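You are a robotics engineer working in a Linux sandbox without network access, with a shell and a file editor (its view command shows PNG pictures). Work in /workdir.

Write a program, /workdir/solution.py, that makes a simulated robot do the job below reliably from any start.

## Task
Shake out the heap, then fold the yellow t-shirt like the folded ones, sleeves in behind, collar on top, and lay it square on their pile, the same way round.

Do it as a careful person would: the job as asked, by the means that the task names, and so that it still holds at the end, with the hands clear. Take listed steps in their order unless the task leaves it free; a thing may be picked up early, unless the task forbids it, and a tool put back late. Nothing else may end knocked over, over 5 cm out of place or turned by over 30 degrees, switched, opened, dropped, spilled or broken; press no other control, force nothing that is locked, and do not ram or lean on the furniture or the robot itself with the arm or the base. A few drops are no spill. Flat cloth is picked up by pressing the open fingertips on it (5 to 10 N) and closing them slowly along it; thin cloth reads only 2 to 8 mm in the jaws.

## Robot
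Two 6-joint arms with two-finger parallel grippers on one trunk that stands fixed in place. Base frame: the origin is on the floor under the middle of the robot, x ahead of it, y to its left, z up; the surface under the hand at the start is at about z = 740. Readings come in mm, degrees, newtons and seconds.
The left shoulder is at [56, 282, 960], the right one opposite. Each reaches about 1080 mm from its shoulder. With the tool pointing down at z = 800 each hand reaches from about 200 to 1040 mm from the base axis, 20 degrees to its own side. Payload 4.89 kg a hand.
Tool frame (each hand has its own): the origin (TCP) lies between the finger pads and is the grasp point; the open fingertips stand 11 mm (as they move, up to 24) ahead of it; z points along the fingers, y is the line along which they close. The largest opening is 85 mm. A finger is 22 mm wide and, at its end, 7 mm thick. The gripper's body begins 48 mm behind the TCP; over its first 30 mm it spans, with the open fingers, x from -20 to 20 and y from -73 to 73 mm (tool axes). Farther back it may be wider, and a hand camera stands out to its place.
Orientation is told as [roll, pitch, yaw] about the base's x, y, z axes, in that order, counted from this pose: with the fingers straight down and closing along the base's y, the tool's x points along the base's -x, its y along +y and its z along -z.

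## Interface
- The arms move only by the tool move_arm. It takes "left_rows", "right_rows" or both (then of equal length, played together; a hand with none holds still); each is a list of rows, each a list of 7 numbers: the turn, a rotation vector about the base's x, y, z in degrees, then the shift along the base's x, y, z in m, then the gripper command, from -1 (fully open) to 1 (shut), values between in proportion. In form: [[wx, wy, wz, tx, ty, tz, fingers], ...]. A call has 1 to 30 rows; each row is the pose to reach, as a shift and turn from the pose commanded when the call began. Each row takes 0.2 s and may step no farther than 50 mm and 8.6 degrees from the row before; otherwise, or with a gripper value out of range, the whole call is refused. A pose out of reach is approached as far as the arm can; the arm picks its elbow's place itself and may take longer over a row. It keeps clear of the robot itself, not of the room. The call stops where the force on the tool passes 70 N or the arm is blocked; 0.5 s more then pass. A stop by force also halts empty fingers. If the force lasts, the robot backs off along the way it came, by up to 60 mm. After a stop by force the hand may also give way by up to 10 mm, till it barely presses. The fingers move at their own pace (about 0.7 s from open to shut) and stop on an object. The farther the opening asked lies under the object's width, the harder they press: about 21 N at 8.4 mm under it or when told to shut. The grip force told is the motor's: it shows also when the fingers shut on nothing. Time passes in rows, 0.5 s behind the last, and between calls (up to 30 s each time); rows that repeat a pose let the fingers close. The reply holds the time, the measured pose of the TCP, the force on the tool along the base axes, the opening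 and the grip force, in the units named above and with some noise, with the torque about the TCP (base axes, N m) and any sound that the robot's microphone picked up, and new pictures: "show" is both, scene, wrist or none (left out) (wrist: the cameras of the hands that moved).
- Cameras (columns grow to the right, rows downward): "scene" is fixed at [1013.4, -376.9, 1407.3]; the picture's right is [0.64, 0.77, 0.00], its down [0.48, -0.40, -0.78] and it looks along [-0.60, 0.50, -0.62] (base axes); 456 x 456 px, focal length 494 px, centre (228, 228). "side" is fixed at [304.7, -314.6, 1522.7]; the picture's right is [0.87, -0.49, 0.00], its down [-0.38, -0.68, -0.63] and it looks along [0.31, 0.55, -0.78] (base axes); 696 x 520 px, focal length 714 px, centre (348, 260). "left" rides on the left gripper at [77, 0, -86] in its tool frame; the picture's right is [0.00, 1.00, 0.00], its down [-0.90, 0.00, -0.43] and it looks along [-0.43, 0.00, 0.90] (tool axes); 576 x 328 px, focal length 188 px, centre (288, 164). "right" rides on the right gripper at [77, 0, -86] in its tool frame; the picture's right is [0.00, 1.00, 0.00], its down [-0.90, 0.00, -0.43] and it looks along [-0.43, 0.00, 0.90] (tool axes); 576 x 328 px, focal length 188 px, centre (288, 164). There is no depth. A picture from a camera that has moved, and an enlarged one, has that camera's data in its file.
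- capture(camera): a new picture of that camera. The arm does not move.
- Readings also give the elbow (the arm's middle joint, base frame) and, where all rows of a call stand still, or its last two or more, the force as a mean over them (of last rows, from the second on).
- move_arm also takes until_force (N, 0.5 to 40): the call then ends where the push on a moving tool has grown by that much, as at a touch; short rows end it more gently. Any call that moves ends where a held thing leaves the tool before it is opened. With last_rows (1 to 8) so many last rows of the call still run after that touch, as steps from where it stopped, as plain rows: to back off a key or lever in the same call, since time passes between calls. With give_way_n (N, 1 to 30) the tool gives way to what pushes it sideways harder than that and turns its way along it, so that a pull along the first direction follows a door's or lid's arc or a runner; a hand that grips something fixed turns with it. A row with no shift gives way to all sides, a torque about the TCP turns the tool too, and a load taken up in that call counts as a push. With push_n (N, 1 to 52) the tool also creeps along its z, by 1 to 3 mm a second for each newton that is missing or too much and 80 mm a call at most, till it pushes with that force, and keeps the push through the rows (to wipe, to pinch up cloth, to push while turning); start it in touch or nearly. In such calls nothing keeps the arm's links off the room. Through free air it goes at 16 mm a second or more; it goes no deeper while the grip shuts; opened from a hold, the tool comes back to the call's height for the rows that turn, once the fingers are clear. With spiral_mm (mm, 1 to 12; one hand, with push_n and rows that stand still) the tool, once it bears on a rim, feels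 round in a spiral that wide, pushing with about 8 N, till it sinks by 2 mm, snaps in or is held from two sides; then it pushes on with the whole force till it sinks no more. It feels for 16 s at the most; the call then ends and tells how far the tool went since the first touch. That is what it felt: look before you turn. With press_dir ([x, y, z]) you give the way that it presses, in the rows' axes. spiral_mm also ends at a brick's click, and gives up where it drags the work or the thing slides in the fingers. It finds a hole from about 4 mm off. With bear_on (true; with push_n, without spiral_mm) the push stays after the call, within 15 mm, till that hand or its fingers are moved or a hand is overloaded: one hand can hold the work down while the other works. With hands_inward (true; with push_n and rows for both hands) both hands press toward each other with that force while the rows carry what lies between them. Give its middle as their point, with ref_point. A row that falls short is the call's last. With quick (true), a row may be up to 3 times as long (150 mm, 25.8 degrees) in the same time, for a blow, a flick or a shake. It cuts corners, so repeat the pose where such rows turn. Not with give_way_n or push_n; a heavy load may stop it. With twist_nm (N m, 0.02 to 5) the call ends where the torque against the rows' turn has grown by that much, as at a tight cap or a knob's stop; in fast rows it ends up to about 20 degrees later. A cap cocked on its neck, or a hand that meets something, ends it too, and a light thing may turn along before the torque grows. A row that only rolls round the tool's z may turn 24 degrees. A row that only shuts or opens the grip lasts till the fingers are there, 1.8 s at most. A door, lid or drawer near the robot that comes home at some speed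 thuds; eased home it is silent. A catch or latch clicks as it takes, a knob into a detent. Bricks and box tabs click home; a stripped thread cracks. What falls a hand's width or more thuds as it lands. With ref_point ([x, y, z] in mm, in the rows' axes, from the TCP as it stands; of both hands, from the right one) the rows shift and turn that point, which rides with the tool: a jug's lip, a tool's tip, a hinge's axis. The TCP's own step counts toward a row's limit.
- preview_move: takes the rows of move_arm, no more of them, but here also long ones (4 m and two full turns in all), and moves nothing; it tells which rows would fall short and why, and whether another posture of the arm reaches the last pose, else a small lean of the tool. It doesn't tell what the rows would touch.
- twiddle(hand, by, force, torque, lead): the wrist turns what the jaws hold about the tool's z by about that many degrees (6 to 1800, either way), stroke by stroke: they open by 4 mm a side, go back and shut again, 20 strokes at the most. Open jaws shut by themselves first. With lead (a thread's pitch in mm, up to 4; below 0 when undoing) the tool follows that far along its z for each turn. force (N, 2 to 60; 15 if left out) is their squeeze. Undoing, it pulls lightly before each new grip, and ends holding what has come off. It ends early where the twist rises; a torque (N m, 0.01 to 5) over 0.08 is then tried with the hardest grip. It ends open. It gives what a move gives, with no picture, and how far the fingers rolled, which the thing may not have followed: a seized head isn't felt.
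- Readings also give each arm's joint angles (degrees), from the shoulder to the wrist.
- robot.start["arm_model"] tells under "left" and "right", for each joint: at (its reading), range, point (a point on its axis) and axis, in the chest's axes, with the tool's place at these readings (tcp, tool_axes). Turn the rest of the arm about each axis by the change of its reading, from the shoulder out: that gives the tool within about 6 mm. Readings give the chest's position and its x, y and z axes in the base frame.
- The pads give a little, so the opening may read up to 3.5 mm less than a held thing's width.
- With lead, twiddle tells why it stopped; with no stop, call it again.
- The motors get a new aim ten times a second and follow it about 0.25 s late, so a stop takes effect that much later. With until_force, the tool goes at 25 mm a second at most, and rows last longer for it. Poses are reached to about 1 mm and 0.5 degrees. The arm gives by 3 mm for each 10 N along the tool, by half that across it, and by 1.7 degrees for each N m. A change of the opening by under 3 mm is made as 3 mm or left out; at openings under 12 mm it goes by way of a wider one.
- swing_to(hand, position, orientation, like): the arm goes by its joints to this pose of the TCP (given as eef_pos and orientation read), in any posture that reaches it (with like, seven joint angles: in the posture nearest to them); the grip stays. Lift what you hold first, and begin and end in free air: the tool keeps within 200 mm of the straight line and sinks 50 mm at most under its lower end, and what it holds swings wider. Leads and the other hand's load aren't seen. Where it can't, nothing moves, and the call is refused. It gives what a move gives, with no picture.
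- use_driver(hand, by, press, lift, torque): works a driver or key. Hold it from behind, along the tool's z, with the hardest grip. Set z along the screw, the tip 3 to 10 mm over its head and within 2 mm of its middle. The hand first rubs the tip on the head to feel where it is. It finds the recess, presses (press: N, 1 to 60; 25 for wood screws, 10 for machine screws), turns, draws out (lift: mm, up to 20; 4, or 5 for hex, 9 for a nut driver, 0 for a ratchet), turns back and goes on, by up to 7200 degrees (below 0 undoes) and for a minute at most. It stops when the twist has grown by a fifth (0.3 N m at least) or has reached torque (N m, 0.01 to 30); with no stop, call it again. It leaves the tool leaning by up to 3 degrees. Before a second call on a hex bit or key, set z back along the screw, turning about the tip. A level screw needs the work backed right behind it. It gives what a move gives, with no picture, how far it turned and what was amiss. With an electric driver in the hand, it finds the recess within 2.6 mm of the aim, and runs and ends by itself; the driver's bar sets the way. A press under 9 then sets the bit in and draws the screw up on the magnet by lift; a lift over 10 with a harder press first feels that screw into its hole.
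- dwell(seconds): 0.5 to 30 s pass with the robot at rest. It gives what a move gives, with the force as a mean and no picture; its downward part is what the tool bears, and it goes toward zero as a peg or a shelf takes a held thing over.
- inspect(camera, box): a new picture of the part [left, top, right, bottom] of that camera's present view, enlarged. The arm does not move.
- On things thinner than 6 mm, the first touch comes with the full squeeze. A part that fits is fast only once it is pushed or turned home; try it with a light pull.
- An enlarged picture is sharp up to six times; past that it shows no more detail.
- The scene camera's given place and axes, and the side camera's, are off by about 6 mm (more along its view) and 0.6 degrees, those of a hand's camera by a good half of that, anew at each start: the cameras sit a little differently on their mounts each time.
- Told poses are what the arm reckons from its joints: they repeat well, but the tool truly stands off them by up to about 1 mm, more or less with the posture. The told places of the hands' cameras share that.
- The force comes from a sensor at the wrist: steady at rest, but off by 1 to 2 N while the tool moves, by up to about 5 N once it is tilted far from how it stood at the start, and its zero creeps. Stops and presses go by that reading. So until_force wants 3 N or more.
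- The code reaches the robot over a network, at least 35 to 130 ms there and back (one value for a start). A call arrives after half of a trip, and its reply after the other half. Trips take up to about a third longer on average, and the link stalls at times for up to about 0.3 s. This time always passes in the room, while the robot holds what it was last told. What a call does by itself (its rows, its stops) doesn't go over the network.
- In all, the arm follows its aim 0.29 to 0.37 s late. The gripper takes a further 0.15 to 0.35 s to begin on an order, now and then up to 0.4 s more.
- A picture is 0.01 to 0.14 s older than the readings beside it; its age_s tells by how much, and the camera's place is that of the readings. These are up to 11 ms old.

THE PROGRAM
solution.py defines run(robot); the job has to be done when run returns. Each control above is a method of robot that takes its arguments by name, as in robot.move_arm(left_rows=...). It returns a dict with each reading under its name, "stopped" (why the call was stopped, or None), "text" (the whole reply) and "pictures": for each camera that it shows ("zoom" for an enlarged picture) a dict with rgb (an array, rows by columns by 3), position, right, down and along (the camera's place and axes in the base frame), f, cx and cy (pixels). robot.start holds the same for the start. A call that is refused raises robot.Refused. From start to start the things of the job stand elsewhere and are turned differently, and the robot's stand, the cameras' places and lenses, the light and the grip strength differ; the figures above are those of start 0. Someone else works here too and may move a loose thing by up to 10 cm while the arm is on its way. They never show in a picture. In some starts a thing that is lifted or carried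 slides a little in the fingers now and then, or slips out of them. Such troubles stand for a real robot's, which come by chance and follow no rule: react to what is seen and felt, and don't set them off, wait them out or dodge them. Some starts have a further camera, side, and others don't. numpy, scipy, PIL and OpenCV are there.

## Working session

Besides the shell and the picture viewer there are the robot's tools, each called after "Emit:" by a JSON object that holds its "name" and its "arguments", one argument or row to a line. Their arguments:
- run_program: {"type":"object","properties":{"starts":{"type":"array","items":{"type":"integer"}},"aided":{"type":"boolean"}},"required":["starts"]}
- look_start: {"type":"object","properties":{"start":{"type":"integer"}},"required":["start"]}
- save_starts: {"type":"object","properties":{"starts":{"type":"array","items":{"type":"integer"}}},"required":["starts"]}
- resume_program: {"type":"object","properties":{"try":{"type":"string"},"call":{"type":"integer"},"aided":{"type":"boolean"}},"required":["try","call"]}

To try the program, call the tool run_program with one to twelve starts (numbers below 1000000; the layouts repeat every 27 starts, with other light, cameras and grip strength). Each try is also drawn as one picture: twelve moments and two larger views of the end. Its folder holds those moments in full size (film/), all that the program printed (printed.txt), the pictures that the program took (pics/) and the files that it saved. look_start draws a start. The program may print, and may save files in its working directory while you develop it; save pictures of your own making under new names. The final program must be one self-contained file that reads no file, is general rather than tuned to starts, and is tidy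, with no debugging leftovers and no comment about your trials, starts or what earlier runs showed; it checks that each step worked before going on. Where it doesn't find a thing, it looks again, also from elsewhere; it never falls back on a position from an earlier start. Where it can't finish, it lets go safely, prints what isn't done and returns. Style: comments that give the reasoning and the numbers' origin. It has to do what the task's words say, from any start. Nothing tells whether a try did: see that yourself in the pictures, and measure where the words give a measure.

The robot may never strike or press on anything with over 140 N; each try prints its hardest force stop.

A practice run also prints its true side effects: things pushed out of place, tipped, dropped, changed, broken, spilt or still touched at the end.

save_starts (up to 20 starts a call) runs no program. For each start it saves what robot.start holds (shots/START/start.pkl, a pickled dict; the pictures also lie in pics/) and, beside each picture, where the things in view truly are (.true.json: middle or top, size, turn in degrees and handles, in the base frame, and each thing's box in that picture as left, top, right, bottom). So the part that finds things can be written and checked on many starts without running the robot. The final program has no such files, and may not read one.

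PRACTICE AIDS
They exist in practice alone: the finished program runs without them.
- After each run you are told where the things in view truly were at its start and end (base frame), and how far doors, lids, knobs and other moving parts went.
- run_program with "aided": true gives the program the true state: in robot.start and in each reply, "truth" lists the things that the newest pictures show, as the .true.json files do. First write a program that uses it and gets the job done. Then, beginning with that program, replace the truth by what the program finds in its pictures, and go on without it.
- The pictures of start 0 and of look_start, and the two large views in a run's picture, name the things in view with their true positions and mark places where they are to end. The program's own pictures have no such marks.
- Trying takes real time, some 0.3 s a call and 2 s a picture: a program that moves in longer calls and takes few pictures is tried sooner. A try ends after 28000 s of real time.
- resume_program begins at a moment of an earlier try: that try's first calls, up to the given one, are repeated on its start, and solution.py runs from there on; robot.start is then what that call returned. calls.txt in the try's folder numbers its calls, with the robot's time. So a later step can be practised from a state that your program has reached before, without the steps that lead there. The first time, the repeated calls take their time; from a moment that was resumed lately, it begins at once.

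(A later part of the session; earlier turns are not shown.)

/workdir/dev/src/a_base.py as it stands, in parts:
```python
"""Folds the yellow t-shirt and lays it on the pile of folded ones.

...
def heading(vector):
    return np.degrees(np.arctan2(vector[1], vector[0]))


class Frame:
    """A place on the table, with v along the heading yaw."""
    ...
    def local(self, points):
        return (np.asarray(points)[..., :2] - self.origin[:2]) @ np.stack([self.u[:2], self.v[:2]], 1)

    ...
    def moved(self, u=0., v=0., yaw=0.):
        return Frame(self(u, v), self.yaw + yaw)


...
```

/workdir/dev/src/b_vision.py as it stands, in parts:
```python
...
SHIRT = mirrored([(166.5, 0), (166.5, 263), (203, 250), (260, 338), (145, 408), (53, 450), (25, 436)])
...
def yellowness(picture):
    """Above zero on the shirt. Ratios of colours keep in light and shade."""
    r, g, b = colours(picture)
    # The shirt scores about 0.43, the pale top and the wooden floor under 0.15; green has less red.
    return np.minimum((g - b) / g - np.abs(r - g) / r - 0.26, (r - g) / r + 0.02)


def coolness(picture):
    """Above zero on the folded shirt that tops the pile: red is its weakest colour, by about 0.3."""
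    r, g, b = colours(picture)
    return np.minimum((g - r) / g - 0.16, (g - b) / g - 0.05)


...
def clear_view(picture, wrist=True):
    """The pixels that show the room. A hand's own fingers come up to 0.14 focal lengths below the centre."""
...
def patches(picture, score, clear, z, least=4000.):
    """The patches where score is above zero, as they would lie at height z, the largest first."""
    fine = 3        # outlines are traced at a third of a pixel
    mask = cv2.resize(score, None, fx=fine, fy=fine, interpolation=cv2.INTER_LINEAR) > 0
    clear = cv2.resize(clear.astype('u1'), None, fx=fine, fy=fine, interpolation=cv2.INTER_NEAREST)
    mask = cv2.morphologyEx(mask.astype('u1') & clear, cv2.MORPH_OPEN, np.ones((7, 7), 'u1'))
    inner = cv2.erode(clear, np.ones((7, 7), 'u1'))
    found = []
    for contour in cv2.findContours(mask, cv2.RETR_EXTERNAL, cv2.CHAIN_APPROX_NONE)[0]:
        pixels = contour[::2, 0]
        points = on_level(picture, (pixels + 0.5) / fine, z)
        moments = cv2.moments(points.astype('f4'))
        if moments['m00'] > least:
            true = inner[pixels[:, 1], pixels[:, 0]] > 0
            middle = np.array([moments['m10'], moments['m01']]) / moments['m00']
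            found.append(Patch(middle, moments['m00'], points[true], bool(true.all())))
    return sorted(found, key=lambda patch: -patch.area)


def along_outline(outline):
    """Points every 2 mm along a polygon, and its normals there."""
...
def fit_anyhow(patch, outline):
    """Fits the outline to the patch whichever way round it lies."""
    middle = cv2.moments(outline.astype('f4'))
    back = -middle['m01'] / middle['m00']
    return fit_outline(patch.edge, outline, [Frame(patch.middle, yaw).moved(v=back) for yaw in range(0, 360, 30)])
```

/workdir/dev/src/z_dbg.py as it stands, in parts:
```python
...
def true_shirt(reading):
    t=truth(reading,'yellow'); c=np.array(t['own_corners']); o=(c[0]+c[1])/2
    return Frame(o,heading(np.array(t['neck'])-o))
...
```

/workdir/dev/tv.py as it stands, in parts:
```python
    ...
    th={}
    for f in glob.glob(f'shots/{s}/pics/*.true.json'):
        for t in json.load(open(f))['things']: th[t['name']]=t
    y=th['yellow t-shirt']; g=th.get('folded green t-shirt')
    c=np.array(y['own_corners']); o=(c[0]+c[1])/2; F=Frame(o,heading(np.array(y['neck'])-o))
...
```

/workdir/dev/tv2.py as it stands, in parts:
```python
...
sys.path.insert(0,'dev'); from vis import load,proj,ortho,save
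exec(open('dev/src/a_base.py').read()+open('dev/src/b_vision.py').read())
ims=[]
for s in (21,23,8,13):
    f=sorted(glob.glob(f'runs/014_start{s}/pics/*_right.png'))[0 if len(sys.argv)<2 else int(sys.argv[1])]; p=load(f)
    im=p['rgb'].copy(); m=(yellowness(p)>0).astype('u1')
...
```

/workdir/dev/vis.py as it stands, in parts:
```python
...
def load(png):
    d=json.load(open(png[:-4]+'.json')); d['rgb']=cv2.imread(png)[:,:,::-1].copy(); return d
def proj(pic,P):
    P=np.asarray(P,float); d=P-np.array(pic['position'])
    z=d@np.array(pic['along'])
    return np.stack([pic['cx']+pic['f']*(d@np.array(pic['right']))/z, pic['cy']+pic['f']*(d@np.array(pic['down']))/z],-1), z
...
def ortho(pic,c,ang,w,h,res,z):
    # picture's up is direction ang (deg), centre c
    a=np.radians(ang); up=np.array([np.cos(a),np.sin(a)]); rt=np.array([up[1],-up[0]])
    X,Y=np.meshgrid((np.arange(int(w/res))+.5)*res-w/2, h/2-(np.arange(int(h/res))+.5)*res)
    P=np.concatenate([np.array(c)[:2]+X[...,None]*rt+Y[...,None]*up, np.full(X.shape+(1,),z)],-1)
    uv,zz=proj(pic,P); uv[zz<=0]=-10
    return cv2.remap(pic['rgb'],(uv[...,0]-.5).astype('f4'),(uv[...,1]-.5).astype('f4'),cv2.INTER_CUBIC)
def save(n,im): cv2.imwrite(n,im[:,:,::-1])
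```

View /workdir/dev/a.png

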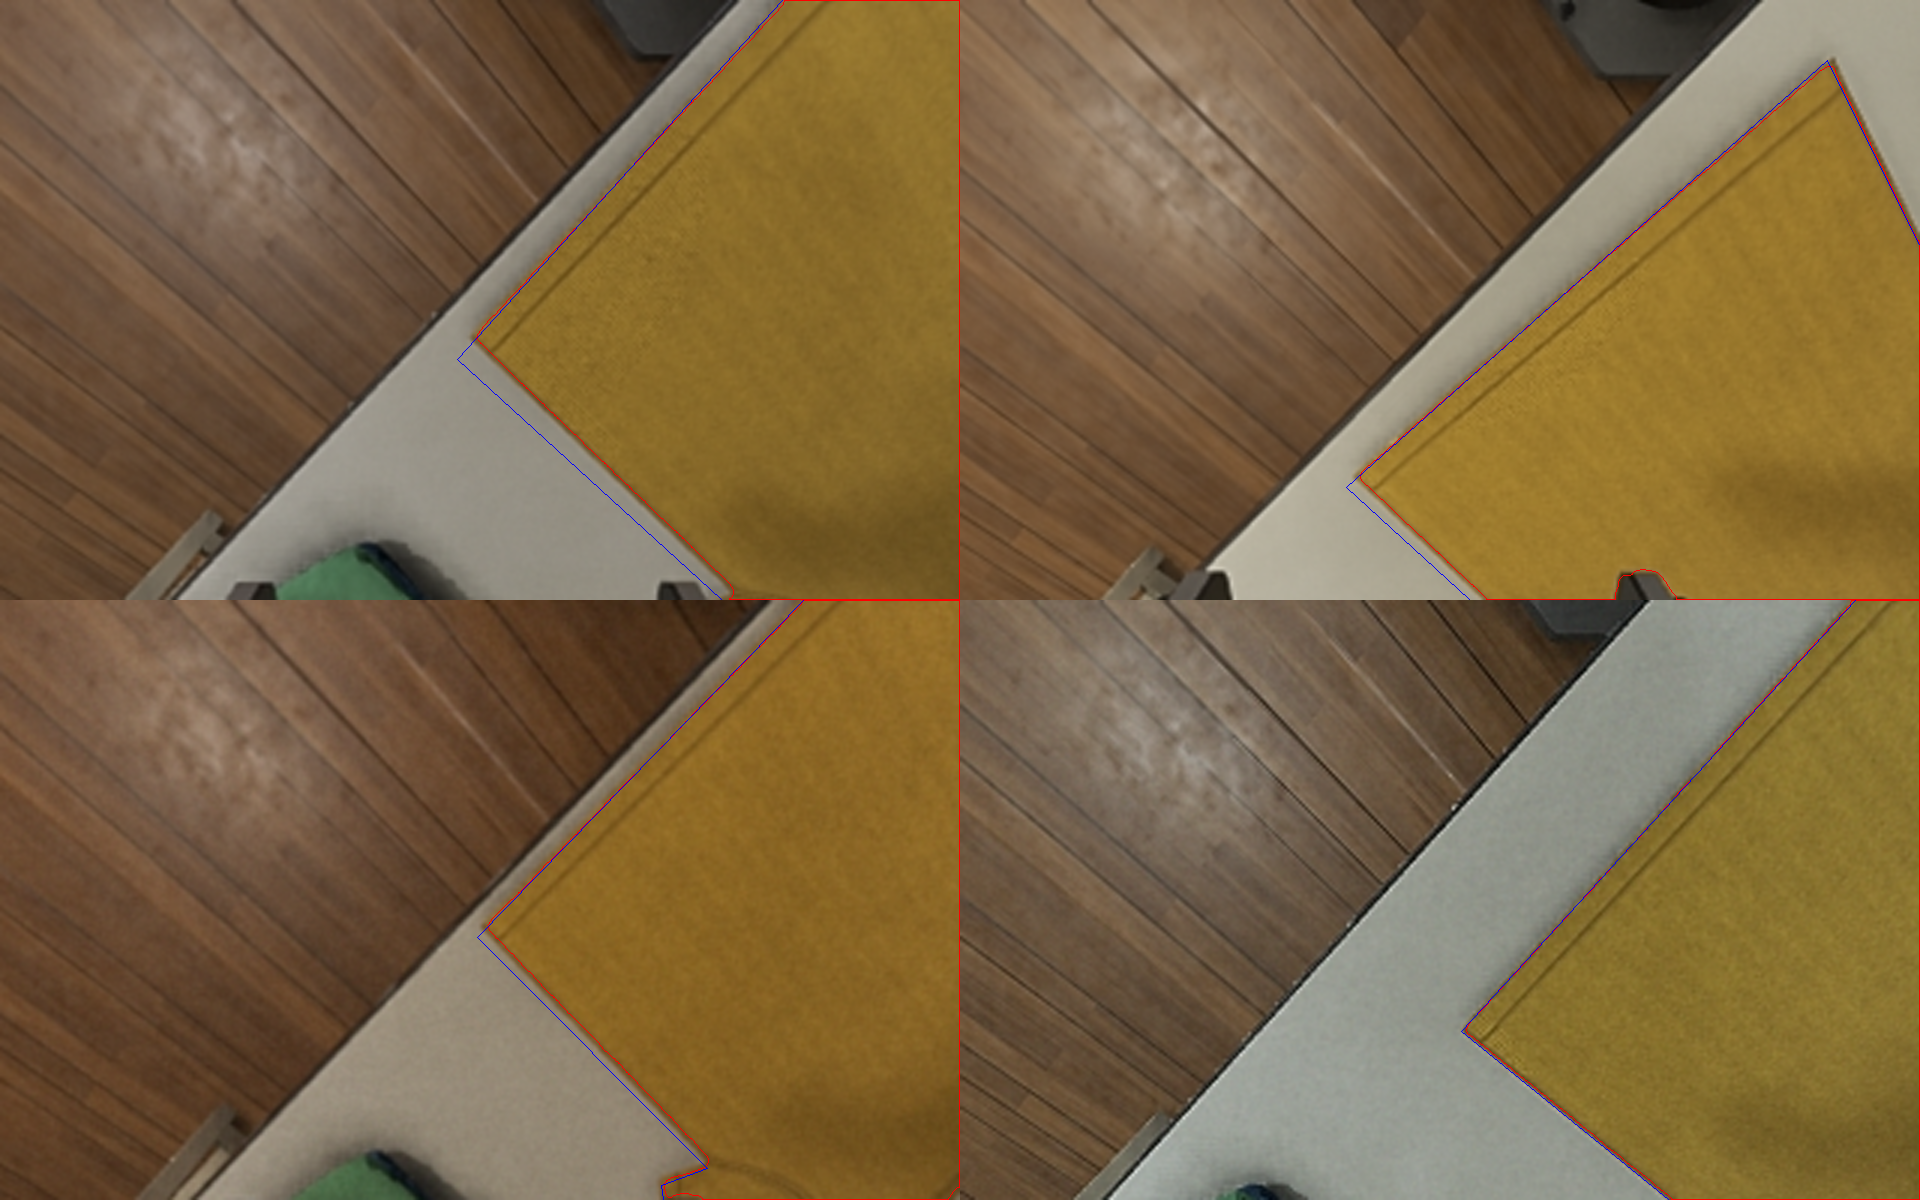

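View /workdir/dev/o.png

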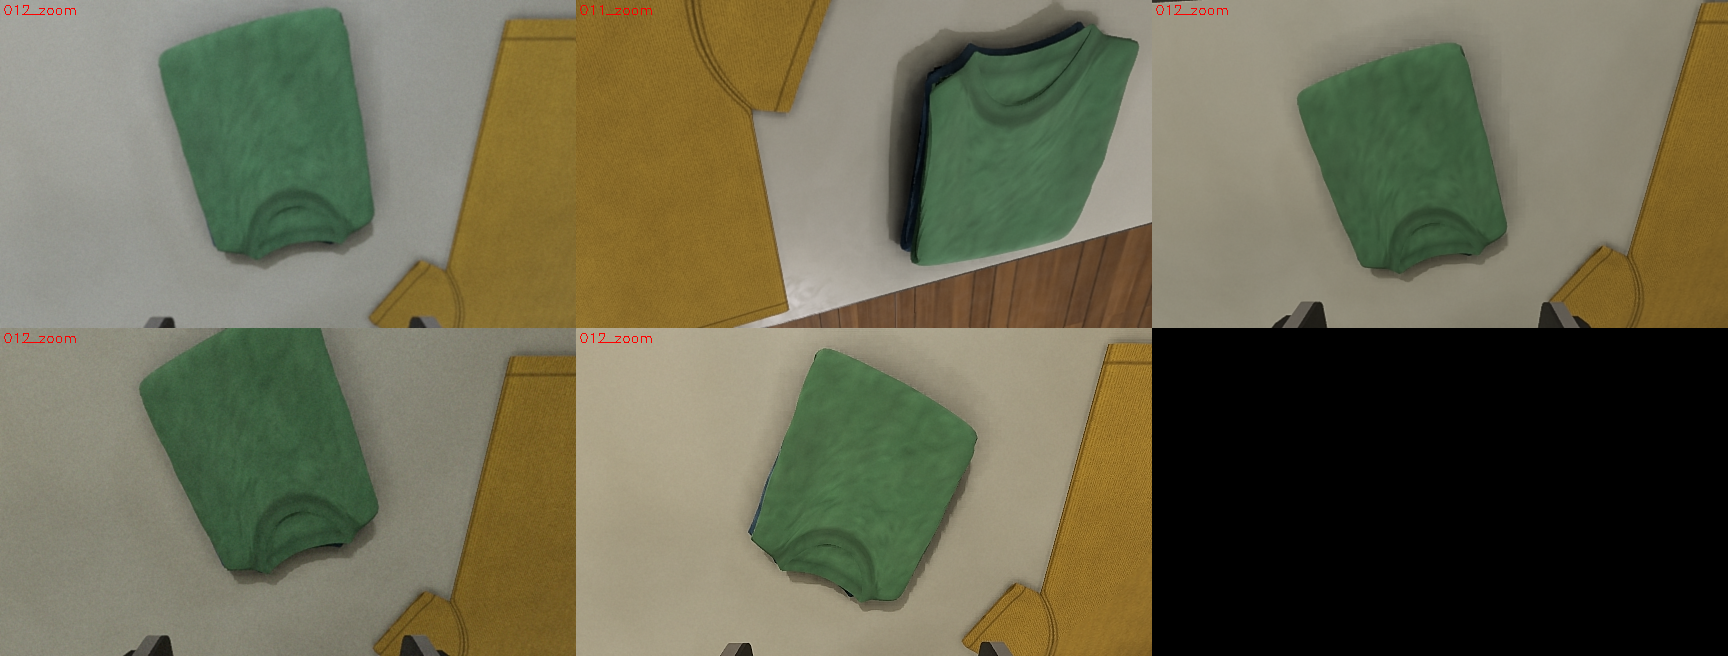

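```bash
cd /workdir; cat > dev/tv3.py <<'E'
import pickle,json,glob,os,time,sys
sys.path.insert(0,'dev'); from vis import load,proj,ortho,save
from scipy.optimize import least_squares
exec(open('dev/src/a_base.py').read()+open('dev/src/b_vision.py').read())
np.set_printoptions(precision=3,suppress=True,linewidth=200)
pts,nor=along_outline(SHIRT); tree=cKDTree(pts)
for s in (0, 3, 8, 13, 16, 18, 21, 23, 24, 25, 1031, 400003):
    fs=sorted(glob.glob(f'runs/014_start{s}/pics/*_right.png')); out=f'{s:6d} '
    for f in fs[:4]:
        p=load(f); q=patches(p,yellowness(p),clear_view(p),742)[0]; F=fit_anyhow(q,SHIRT).frame
        def res(x):
            seen=F.moved(*x[:3]).local(q.edge)/x[3:5]; d,i=tree.query(seen); return np.sum((seen-pts[i])*nor[i],1)
        r=least_squares(res,[0,0,0,1,1.],loss='soft_l1',x_scale=[1,1,.2,.005,.005])
        out+=f" h={p['position'][2]-742:.0f} s={r.x[3:]} e={np.abs(res(r.x)).mean():.1f} |"
    print(out,p['f'])
E
python3 dev/tv3.py
```

```text
     0  h=321 s=[0.995 0.988] e=1.3 | h=539 s=[0.983 0.988] e=1.4 | h=400 s=[0.99  0.994] e=0.9 | h=399 s=[0.989 0.995] e=0.8 | 188.3
     3  h=405 s=[0.973 0.974] e=1.1 | h=539 s=[0.982 0.984] e=1.3 | h=399 s=[0.987 0.989] e=0.8 | h=398 s=[0.994 0.988] e=1.8 | 188.3
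     8  h=388 s=[0.978 0.97 ] e=1.5 | h=539 s=[0.975 0.979] e=1.4 | h=398 s=[0.976 0.981] e=1.0 | h=399 s=[0.987 0.972] e=1.7 | 188.3
    13  h=351 s=[0.992 0.989] e=0.8 | h=539 s=[0.991 0.992] e=1.1 | h=399 s=[0.991 0.993] e=0.7 | h=399 s=[0.999 0.991] e=1.6 | 188.3
    16  h=377 s=[0.989 0.984] e=0.9 | h=539 s=[0.983 0.984] e=1.2 | h=399 s=[0.983 0.986] e=0.8 | h=399 s=[0.991 0.982] e=1.5 | 188.3
    18  h=319 s=[1.19  0.958] e=0.2 | h=539 s=[0.99  0.992] e=1.2 | h=399 s=[0.991 0.995] e=0.8 | h=399 s=[1.001 0.992] e=1.4 | 188.3
    21  h=330 s=[0.962 0.952] e=1.0 | h=539 s=[0.966 0.968] e=1.3 | h=399 s=[0.966 0.968] e=1.0 | h=399 s=[0.973 0.964] e=1.5 | 188.3
    23  h=333 s=[0.971 0.985] e=0.7 | h=538 s=[0.974 0.975] e=1.2 | h=400 s=[0.97  0.974] e=0.8 | h=399 s=[0.97  0.974] e=0.8 | 188.3
    24  h=339 s=[0.992 0.992] e=1.2 | h=539 s=[0.986 0.986] e=1.2 | h=400 s=[0.987 0.99 ] e=0.8 | h=399 s=[0.987 0.99 ] e=0.7 | 188.3
    25  h=344 s=[0.989 0.984] e=0.7 | h=539 s=[0.992 0.991] e=1.1 | h=399 s=[0.993 0.994] e=0.7 | h=399 s=[0.992 0.994] e=0.7 | 188.3
  1031  h=414 s=[0.986 0.984] e=1.6 | h=539 s=[0.975 0.979] e=1.4 | h=399 s=[0.977 0.98 ] e=0.9 | h=400 s=[0.985 0.976] e=1.6 | 188.3
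400003  h=424 s=[0.978 0.972] e=1.5 | h=539 s=[0.974 0.976] e=1.3 | h=399 s=[0.976 0.978] e=0.9 | h=400 s=[0.984 0.972] e=1.5 | 188.3
```

```bash
cd /workdir; cat > dev/tv4.py <<'E'
import pickle,json,glob,os,time,sys
sys.path.insert(0,'dev'); from vis import load,proj,ortho,save
from scipy.optimize import least_squares
exec(open('dev/src/a_base.py').read()+open('dev/src/b_vision.py').read())
np.set_printoptions(precision=3,suppress=True,linewidth=200)
pts,nor=along_outline(SHIRT); tree=cKDTree(pts)
def pix(p,P): return proj(p,np.c_[P,np.full(len(P),742.)])[0]
def bp(p,uv,x):
    n=(uv-[p['cx'],p['cy']])/p['f']; n=n*(1+x[6])*(1+x[7]*np.sum(n**2,1,keepdims=True))
    B=np.array([p['right'],p['down'],p['along']]).T
    r=np.c_[n,np.ones(len(n))]@(B@Rotation.from_rotvec(np.radians(x[3:6])).as_matrix()).T; e=np.array(p['position'])+B@x[:3]
    return e[:2]+r[:,:2]*(742-e[2])/r[:,2:]
for s in (0, 3, 8, 13, 16, 18, 21, 23, 24, 25, 1031, 400003):
    th={}
    for f in glob.glob(f'shots/{s}/pics/*.true.json'):
        for t in json.load(open(f))['things']: th[t['name']]=t
    y=th['yellow t-shirt']; c=np.array(y['own_corners']); o=(c[0]+c[1])/2; F=Frame(o,heading(np.array(y['neck'])-o))
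    fs=sorted(glob.glob(f'runs/014_start{s}/pics/*_right.png')); V=[]
    for f in fs[:4]:
        p=load(f); q=patches(p,yellowness(p),clear_view(p),742)[0]; V.append((p,pix(p,q.edge[::2])))
    for name,free in (('ext',[0,1,2,3,4,5]),('f',[0,1,2,3,4,5,6]),('k',[0,1,2,3,4,5,7]),('fk',[0,1,2,3,4,5,6,7])):
        def res(a):
            x=np.zeros(8); x[free]=a[1:]
            seen=F.local(np.concatenate([bp(p,uv,x) for p,uv in V])); d,i=tree.query(seen); return np.sum((seen-pts[i])*nor[i],1)-a[0]
        r=least_squares(res,np.zeros(len(free)+1),loss='soft_l1',x_scale=np.r_[1,np.array([3,3,3,.3,.3,.3,.01,.02])[free]])
        print(s,name,r.x,f'{np.abs(res(r.x)).mean():.2f}')
E
python3 dev/tv4.py
```

```text
0 ext [-3.547 -0.499 -1.883  3.817 -0.272  0.135 -0.038] 1.03
0 f [-3.248 -0.953 -2.73   6.847 -0.382  0.192 -0.038  0.011] 0.99
0 k [-3.47  -0.701 -1.751  3.437 -0.258  0.158 -0.033 -0.001] 1.03
0 fk [-3.384 -0.571 -3.211  8.284 -0.436  0.148 -0.047  0.013  0.003] 0.98
3 ext [-2.494 -4.664 -7.532 -1.99  -0.613  0.586  0.253] 1.44
3 f [-2.479 -4.754 -7.709  0.15  -0.626  0.594  0.251  0.006] 1.44
3 k [-2.555 -3.255 -8.503 -1.395 -0.734  0.441  0.227  0.003] 1.44
3 fk [-2.583 -1.756 -9.732  5.091 -0.874  0.272  0.186  0.016  0.006] 1.40
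8 ext [-3.717  3.212 -6.22  -3.264 -0.546  0.02   0.239] 1.38
8 f [-3.432  2.65  -5.93   4.902 -0.513  0.096  0.183  0.023] 1.29
8 k [-3.238 -0.786 -3.746 -5.92  -0.263  0.472  0.252 -0.01 ] 1.35
8 fk [-3.17   0.141 -4.316  1.507 -0.322  0.38   0.214  0.018 -0.007] 1.27
13 ext [-1.477 -1.465 -6.556 -2.542 -0.183 -0.072  0.218] 1.16
13 f [-1.26  -1.575 -7.126  0.287 -0.247 -0.058  0.206  0.009] 1.13
13 k [-1.248 -2.757 -6.25  -3.903 -0.148  0.069  0.244 -0.004] 1.16
13 fk [-1.193 -2.113 -6.923 -0.693 -0.224  0.     0.221  0.008 -0.002] 1.13
16 ext [-1.876 -2.082 -5.435 -3.683 -0.586  0.155 -0.341] 1.40
16 f [-1.804 -2.265 -5.633 -1.583 -0.605  0.175 -0.349  0.006] 1.38
16 k [-1.9   -1.781 -5.64  -3.518 -0.61   0.122 -0.343  0.001] 1.40
16 fk [-1.881 -0.725 -6.65   1.341 -0.728  0.008 -0.384  0.012  0.004] 1.36
18 ext [-2.326  2.969  1.945  4.439 -0.263 -0.475 -0.438] 1.35
18 f [-2.15   3.085  1.128  8.47  -0.357 -0.492 -0.432  0.012] 1.31
18 k [-2.305  2.963  1.79   4.706 -0.29  -0.474 -0.439  0.002] 1.36
18 fk [-2.055  3.178  0.382 10.31  -0.471 -0.502 -0.437  0.015  0.006] 1.31
21 ext [-2.936  1.061 -2.49  -9.416 -0.316  0.129  0.271] 1.35
21 f [-2.536 -0.126 -2.415 -4.228 -0.326  0.269  0.232  0.015] 1.28
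21 k [ -2.73    0.053  -1.895 -10.381  -0.254   0.238   0.283  -0.003] 1.35
21 fk [-2.71   0.979 -3.211 -1.557 -0.414  0.147  0.211  0.02   0.004] 1.26
23 ext [-2.261  5.853  0.011 -6.67  -0.438 -0.524  0.072] 1.29
23 f [-2.23   5.894 -0.149 -6.177 -0.457 -0.529  0.07   0.002] 1.29
23 k [-2.177  5.561  0.028 -7.299 -0.436 -0.49   0.075 -0.002] 1.29
23 fk [-2.155  5.606 -0.109 -6.859 -0.452 -0.496  0.075  0.001 -0.002] 1.29
24 ext [-2.133  1.448  1.157  0.811 -0.263 -0.27   0.135] 1.07
24 f [-2.026  1.31   0.675  2.329 -0.323 -0.255  0.137  0.005] 1.06
24 k [-1.904  0.596  1.58  -0.624 -0.22  -0.171  0.145 -0.004] 1.06
24 fk [-1.866  0.637  1.211  0.568 -0.264 -0.176  0.144  0.003 -0.003] 1.06
25 ext [-1.739 -1.932 -0.833  0.081  0.141  0.167  0.415] 0.98
25 f [-1.559 -2.068 -1.104  2.759  0.116  0.185  0.409  0.008] 0.97
25 k [-1.837 -1.47  -1.026  0.538  0.12   0.119  0.403  0.001] 0.98
25 fk [-1.768 -0.544 -1.961  5.678  0.023  0.023  0.368  0.013  0.004] 0.94
1031 ext [-3.167  0.452  0.239 -2.131  0.088 -0.135  0.029] 1.42
1031 f [-3.055  0.664 -0.132  5.899  0.074 -0.18   0.056  0.022] 1.32
1031 k [-2.91  -3.368  2.484 -4.447  0.368  0.279  0.104 -0.01 ] 1.31
1031 fk [-2.898 -2.338  1.695  0.957  0.291  0.158  0.099  0.013 -0.008] 1.27
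400003 ext [-2.437 -2.632 -3.577 -5.695 -0.574  0.114 -0.019] 1.48
400003 f [-2.389 -2.365 -3.738  0.936 -0.58   0.071 -0.016  0.018] 1.41
400003 k [-2.352 -4.264 -2.51  -6.595 -0.441  0.285  0.02  -0.004] 1.48
400003 fk [-2.388 -2.381 -3.728  0.909 -0.579  0.073 -0.016  0.018 -0.   ] 1.41
```

```bash
cd /workdir; python3 - <<'E'
s=open('dev/src/b_vision.py').read()
s=s.replace("""    mask = cv2.morphologyEx(mask.astype('u1') & clear, cv2.MORPH_OPEN, np.ones((7, 7), 'u1'))
""","""    # Specks go; and as blurred rim pixels fail the colour test, the rest grows by two thirds of a pixel.
    mask = cv2.dilate(cv2.erode(mask.astype('u1'), np.ones((7, 7), 'u1')), np.ones((11, 11), 'u1')) & clear
""")
open('dev/src/b_vision.py','w').write(s)
E
cat > dev/tv5.py <<'E'
src=open('dev/tv4.py').read(); exec(src[:src.index('for s in (0, 3')])
ims=[]; allp=np.full((600,600,3),255,'u1')
for s in (0, 3, 8, 13, 16, 18, 21, 23, 24, 25, 1031, 400003):
    th={}
    for f in glob.glob(f'shots/{s if s!=23 else 50}/pics/*.true.json'):
        for t in json.load(open(f))['things']: th[t['name']]=t
    y=th['yellow t-shirt']; c=np.array(y['own_corners']); o=(c[0]+c[1])/2; F=Frame(o,heading(np.array(y['neck'])-o))
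    g=th['folded green t-shirt']; P=Frame(g['centre'],g['yaw']+90)
    fs=sorted(glob.glob(f'runs/014_start{s}/pics/*_right.png')); V=[]
    for f in fs[1:4]:
        p=load(f); q=patches(p,yellowness(p),clear_view(p),742)[0]; V.append((p,pix(p,q.edge[::2])))
    def res(a):
        x=np.r_[a[3:],0,0]
        seen=F.moved(*a[:3]).local(np.concatenate([bp(p,uv,x) for p,uv in V])); d,i=tree.query(seen); return np.r_[np.sum((seen-pts[i])*nor[i],1)/6,a[3:]/[4,4,6,.4,.4,.4]]
    r=least_squares(res,np.zeros(9),x_scale=[1,1,.2,3,3,3,.3,.3,.3]); x=r.x[3:]
    print(s,r.x,f'{np.abs(res(r.x)).mean()*6:.2f} {res(r.x).mean()*6:.2f}')
    p=load(fs[-1]); B=np.array([p['right'],p['down'],p['along']]).T; p['position']=np.array(p['position'])+B@x[:3]
    p['right'],p['down'],p['along']=(B@Rotation.from_rotvec(np.radians(x[3:6])).as_matrix()).T
    q=patches(p,coolness(p),clear_view(p),775)[0]
    cv2.polylines(allp,[(P.local(q.edge)*[2,-2]+300).astype('i4')],True,tuple(int(c) for c in np.random.randint(0,200,3)),1)
    if len(ims)<5:
        im=ortho(p,P.origin,P.yaw,300,300,.5,775); cv2.rectangle(im,(300-189,300-229),(300+189,300+229),(255,0,0),1); ims.append(im)
cv2.rectangle(allp,(300-189,300-229),(300+189,300+229),(255,0,0),1)
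for k in range(0,600,20): cv2.line(allp,(k,295),(k,305),(0,0,0)); cv2.line(allp,(295,k),(305,k),(0,0,0))
ims.append(allp); save('dev/o.png',np.vstack([np.hstack(ims[:3]),np.hstack(ims[3:])]))
E
python3 dev/tv5.py
```

```text
0 [-0.612 -0.425 -0.106 -0.624  0.603  0.418 -0.015  0.11   0.076] 1.11 -0.21
3 [-1.672 -1.501 -0.429 -0.61  -4.152 -2.689 -0.152  0.07   0.29 ] 1.37 -0.18
8 [-1.788 -0.15  -0.151 -0.745 -2.744 -6.228 -0.144  0.43   0.376] 1.46 -0.21
13 [-0.198 -0.935  0.043 -1.663 -5.265 -1.206  0.136 -0.021  0.074] 1.20 0.04
16 [-3.114 -1.851 -0.625 -2.848 -2.671 -3.466 -0.083  0.039  0.095] 1.18 -0.06
18 [-2.485 -1.28  -0.283 -2.585  1.161  2.652 -0.199 -0.032  0.059] 1.19 -0.03
21 [ -1.157  -0.923  -0.207  -1.238   0.571 -10.82    0.069   0.331   0.328] 1.41 -0.20
23 [ 1.878 -1.832  0.114  2.057  4.18  -6.644  0.111 -0.16  -0.026] 0.98 -0.09
24 [ 0.696 -1.169  0.174 -0.098  3.098  0.094  0.037 -0.05  -0.024] 0.94 -0.06
25 [ 1.93   0.372  0.373 -0.777  1.055  0.833  0.416  0.139  0.036] 0.89 0.03
1031 [-0.358  1.113 -0.156 -1.65   0.247 -5.     0.048  0.11   0.142] 1.35 -0.16
400003 [-2.748 -1.053 -0.465 -3.187 -0.631 -6.358 -0.124  0.039  0.304] 1.33 -0.16
```

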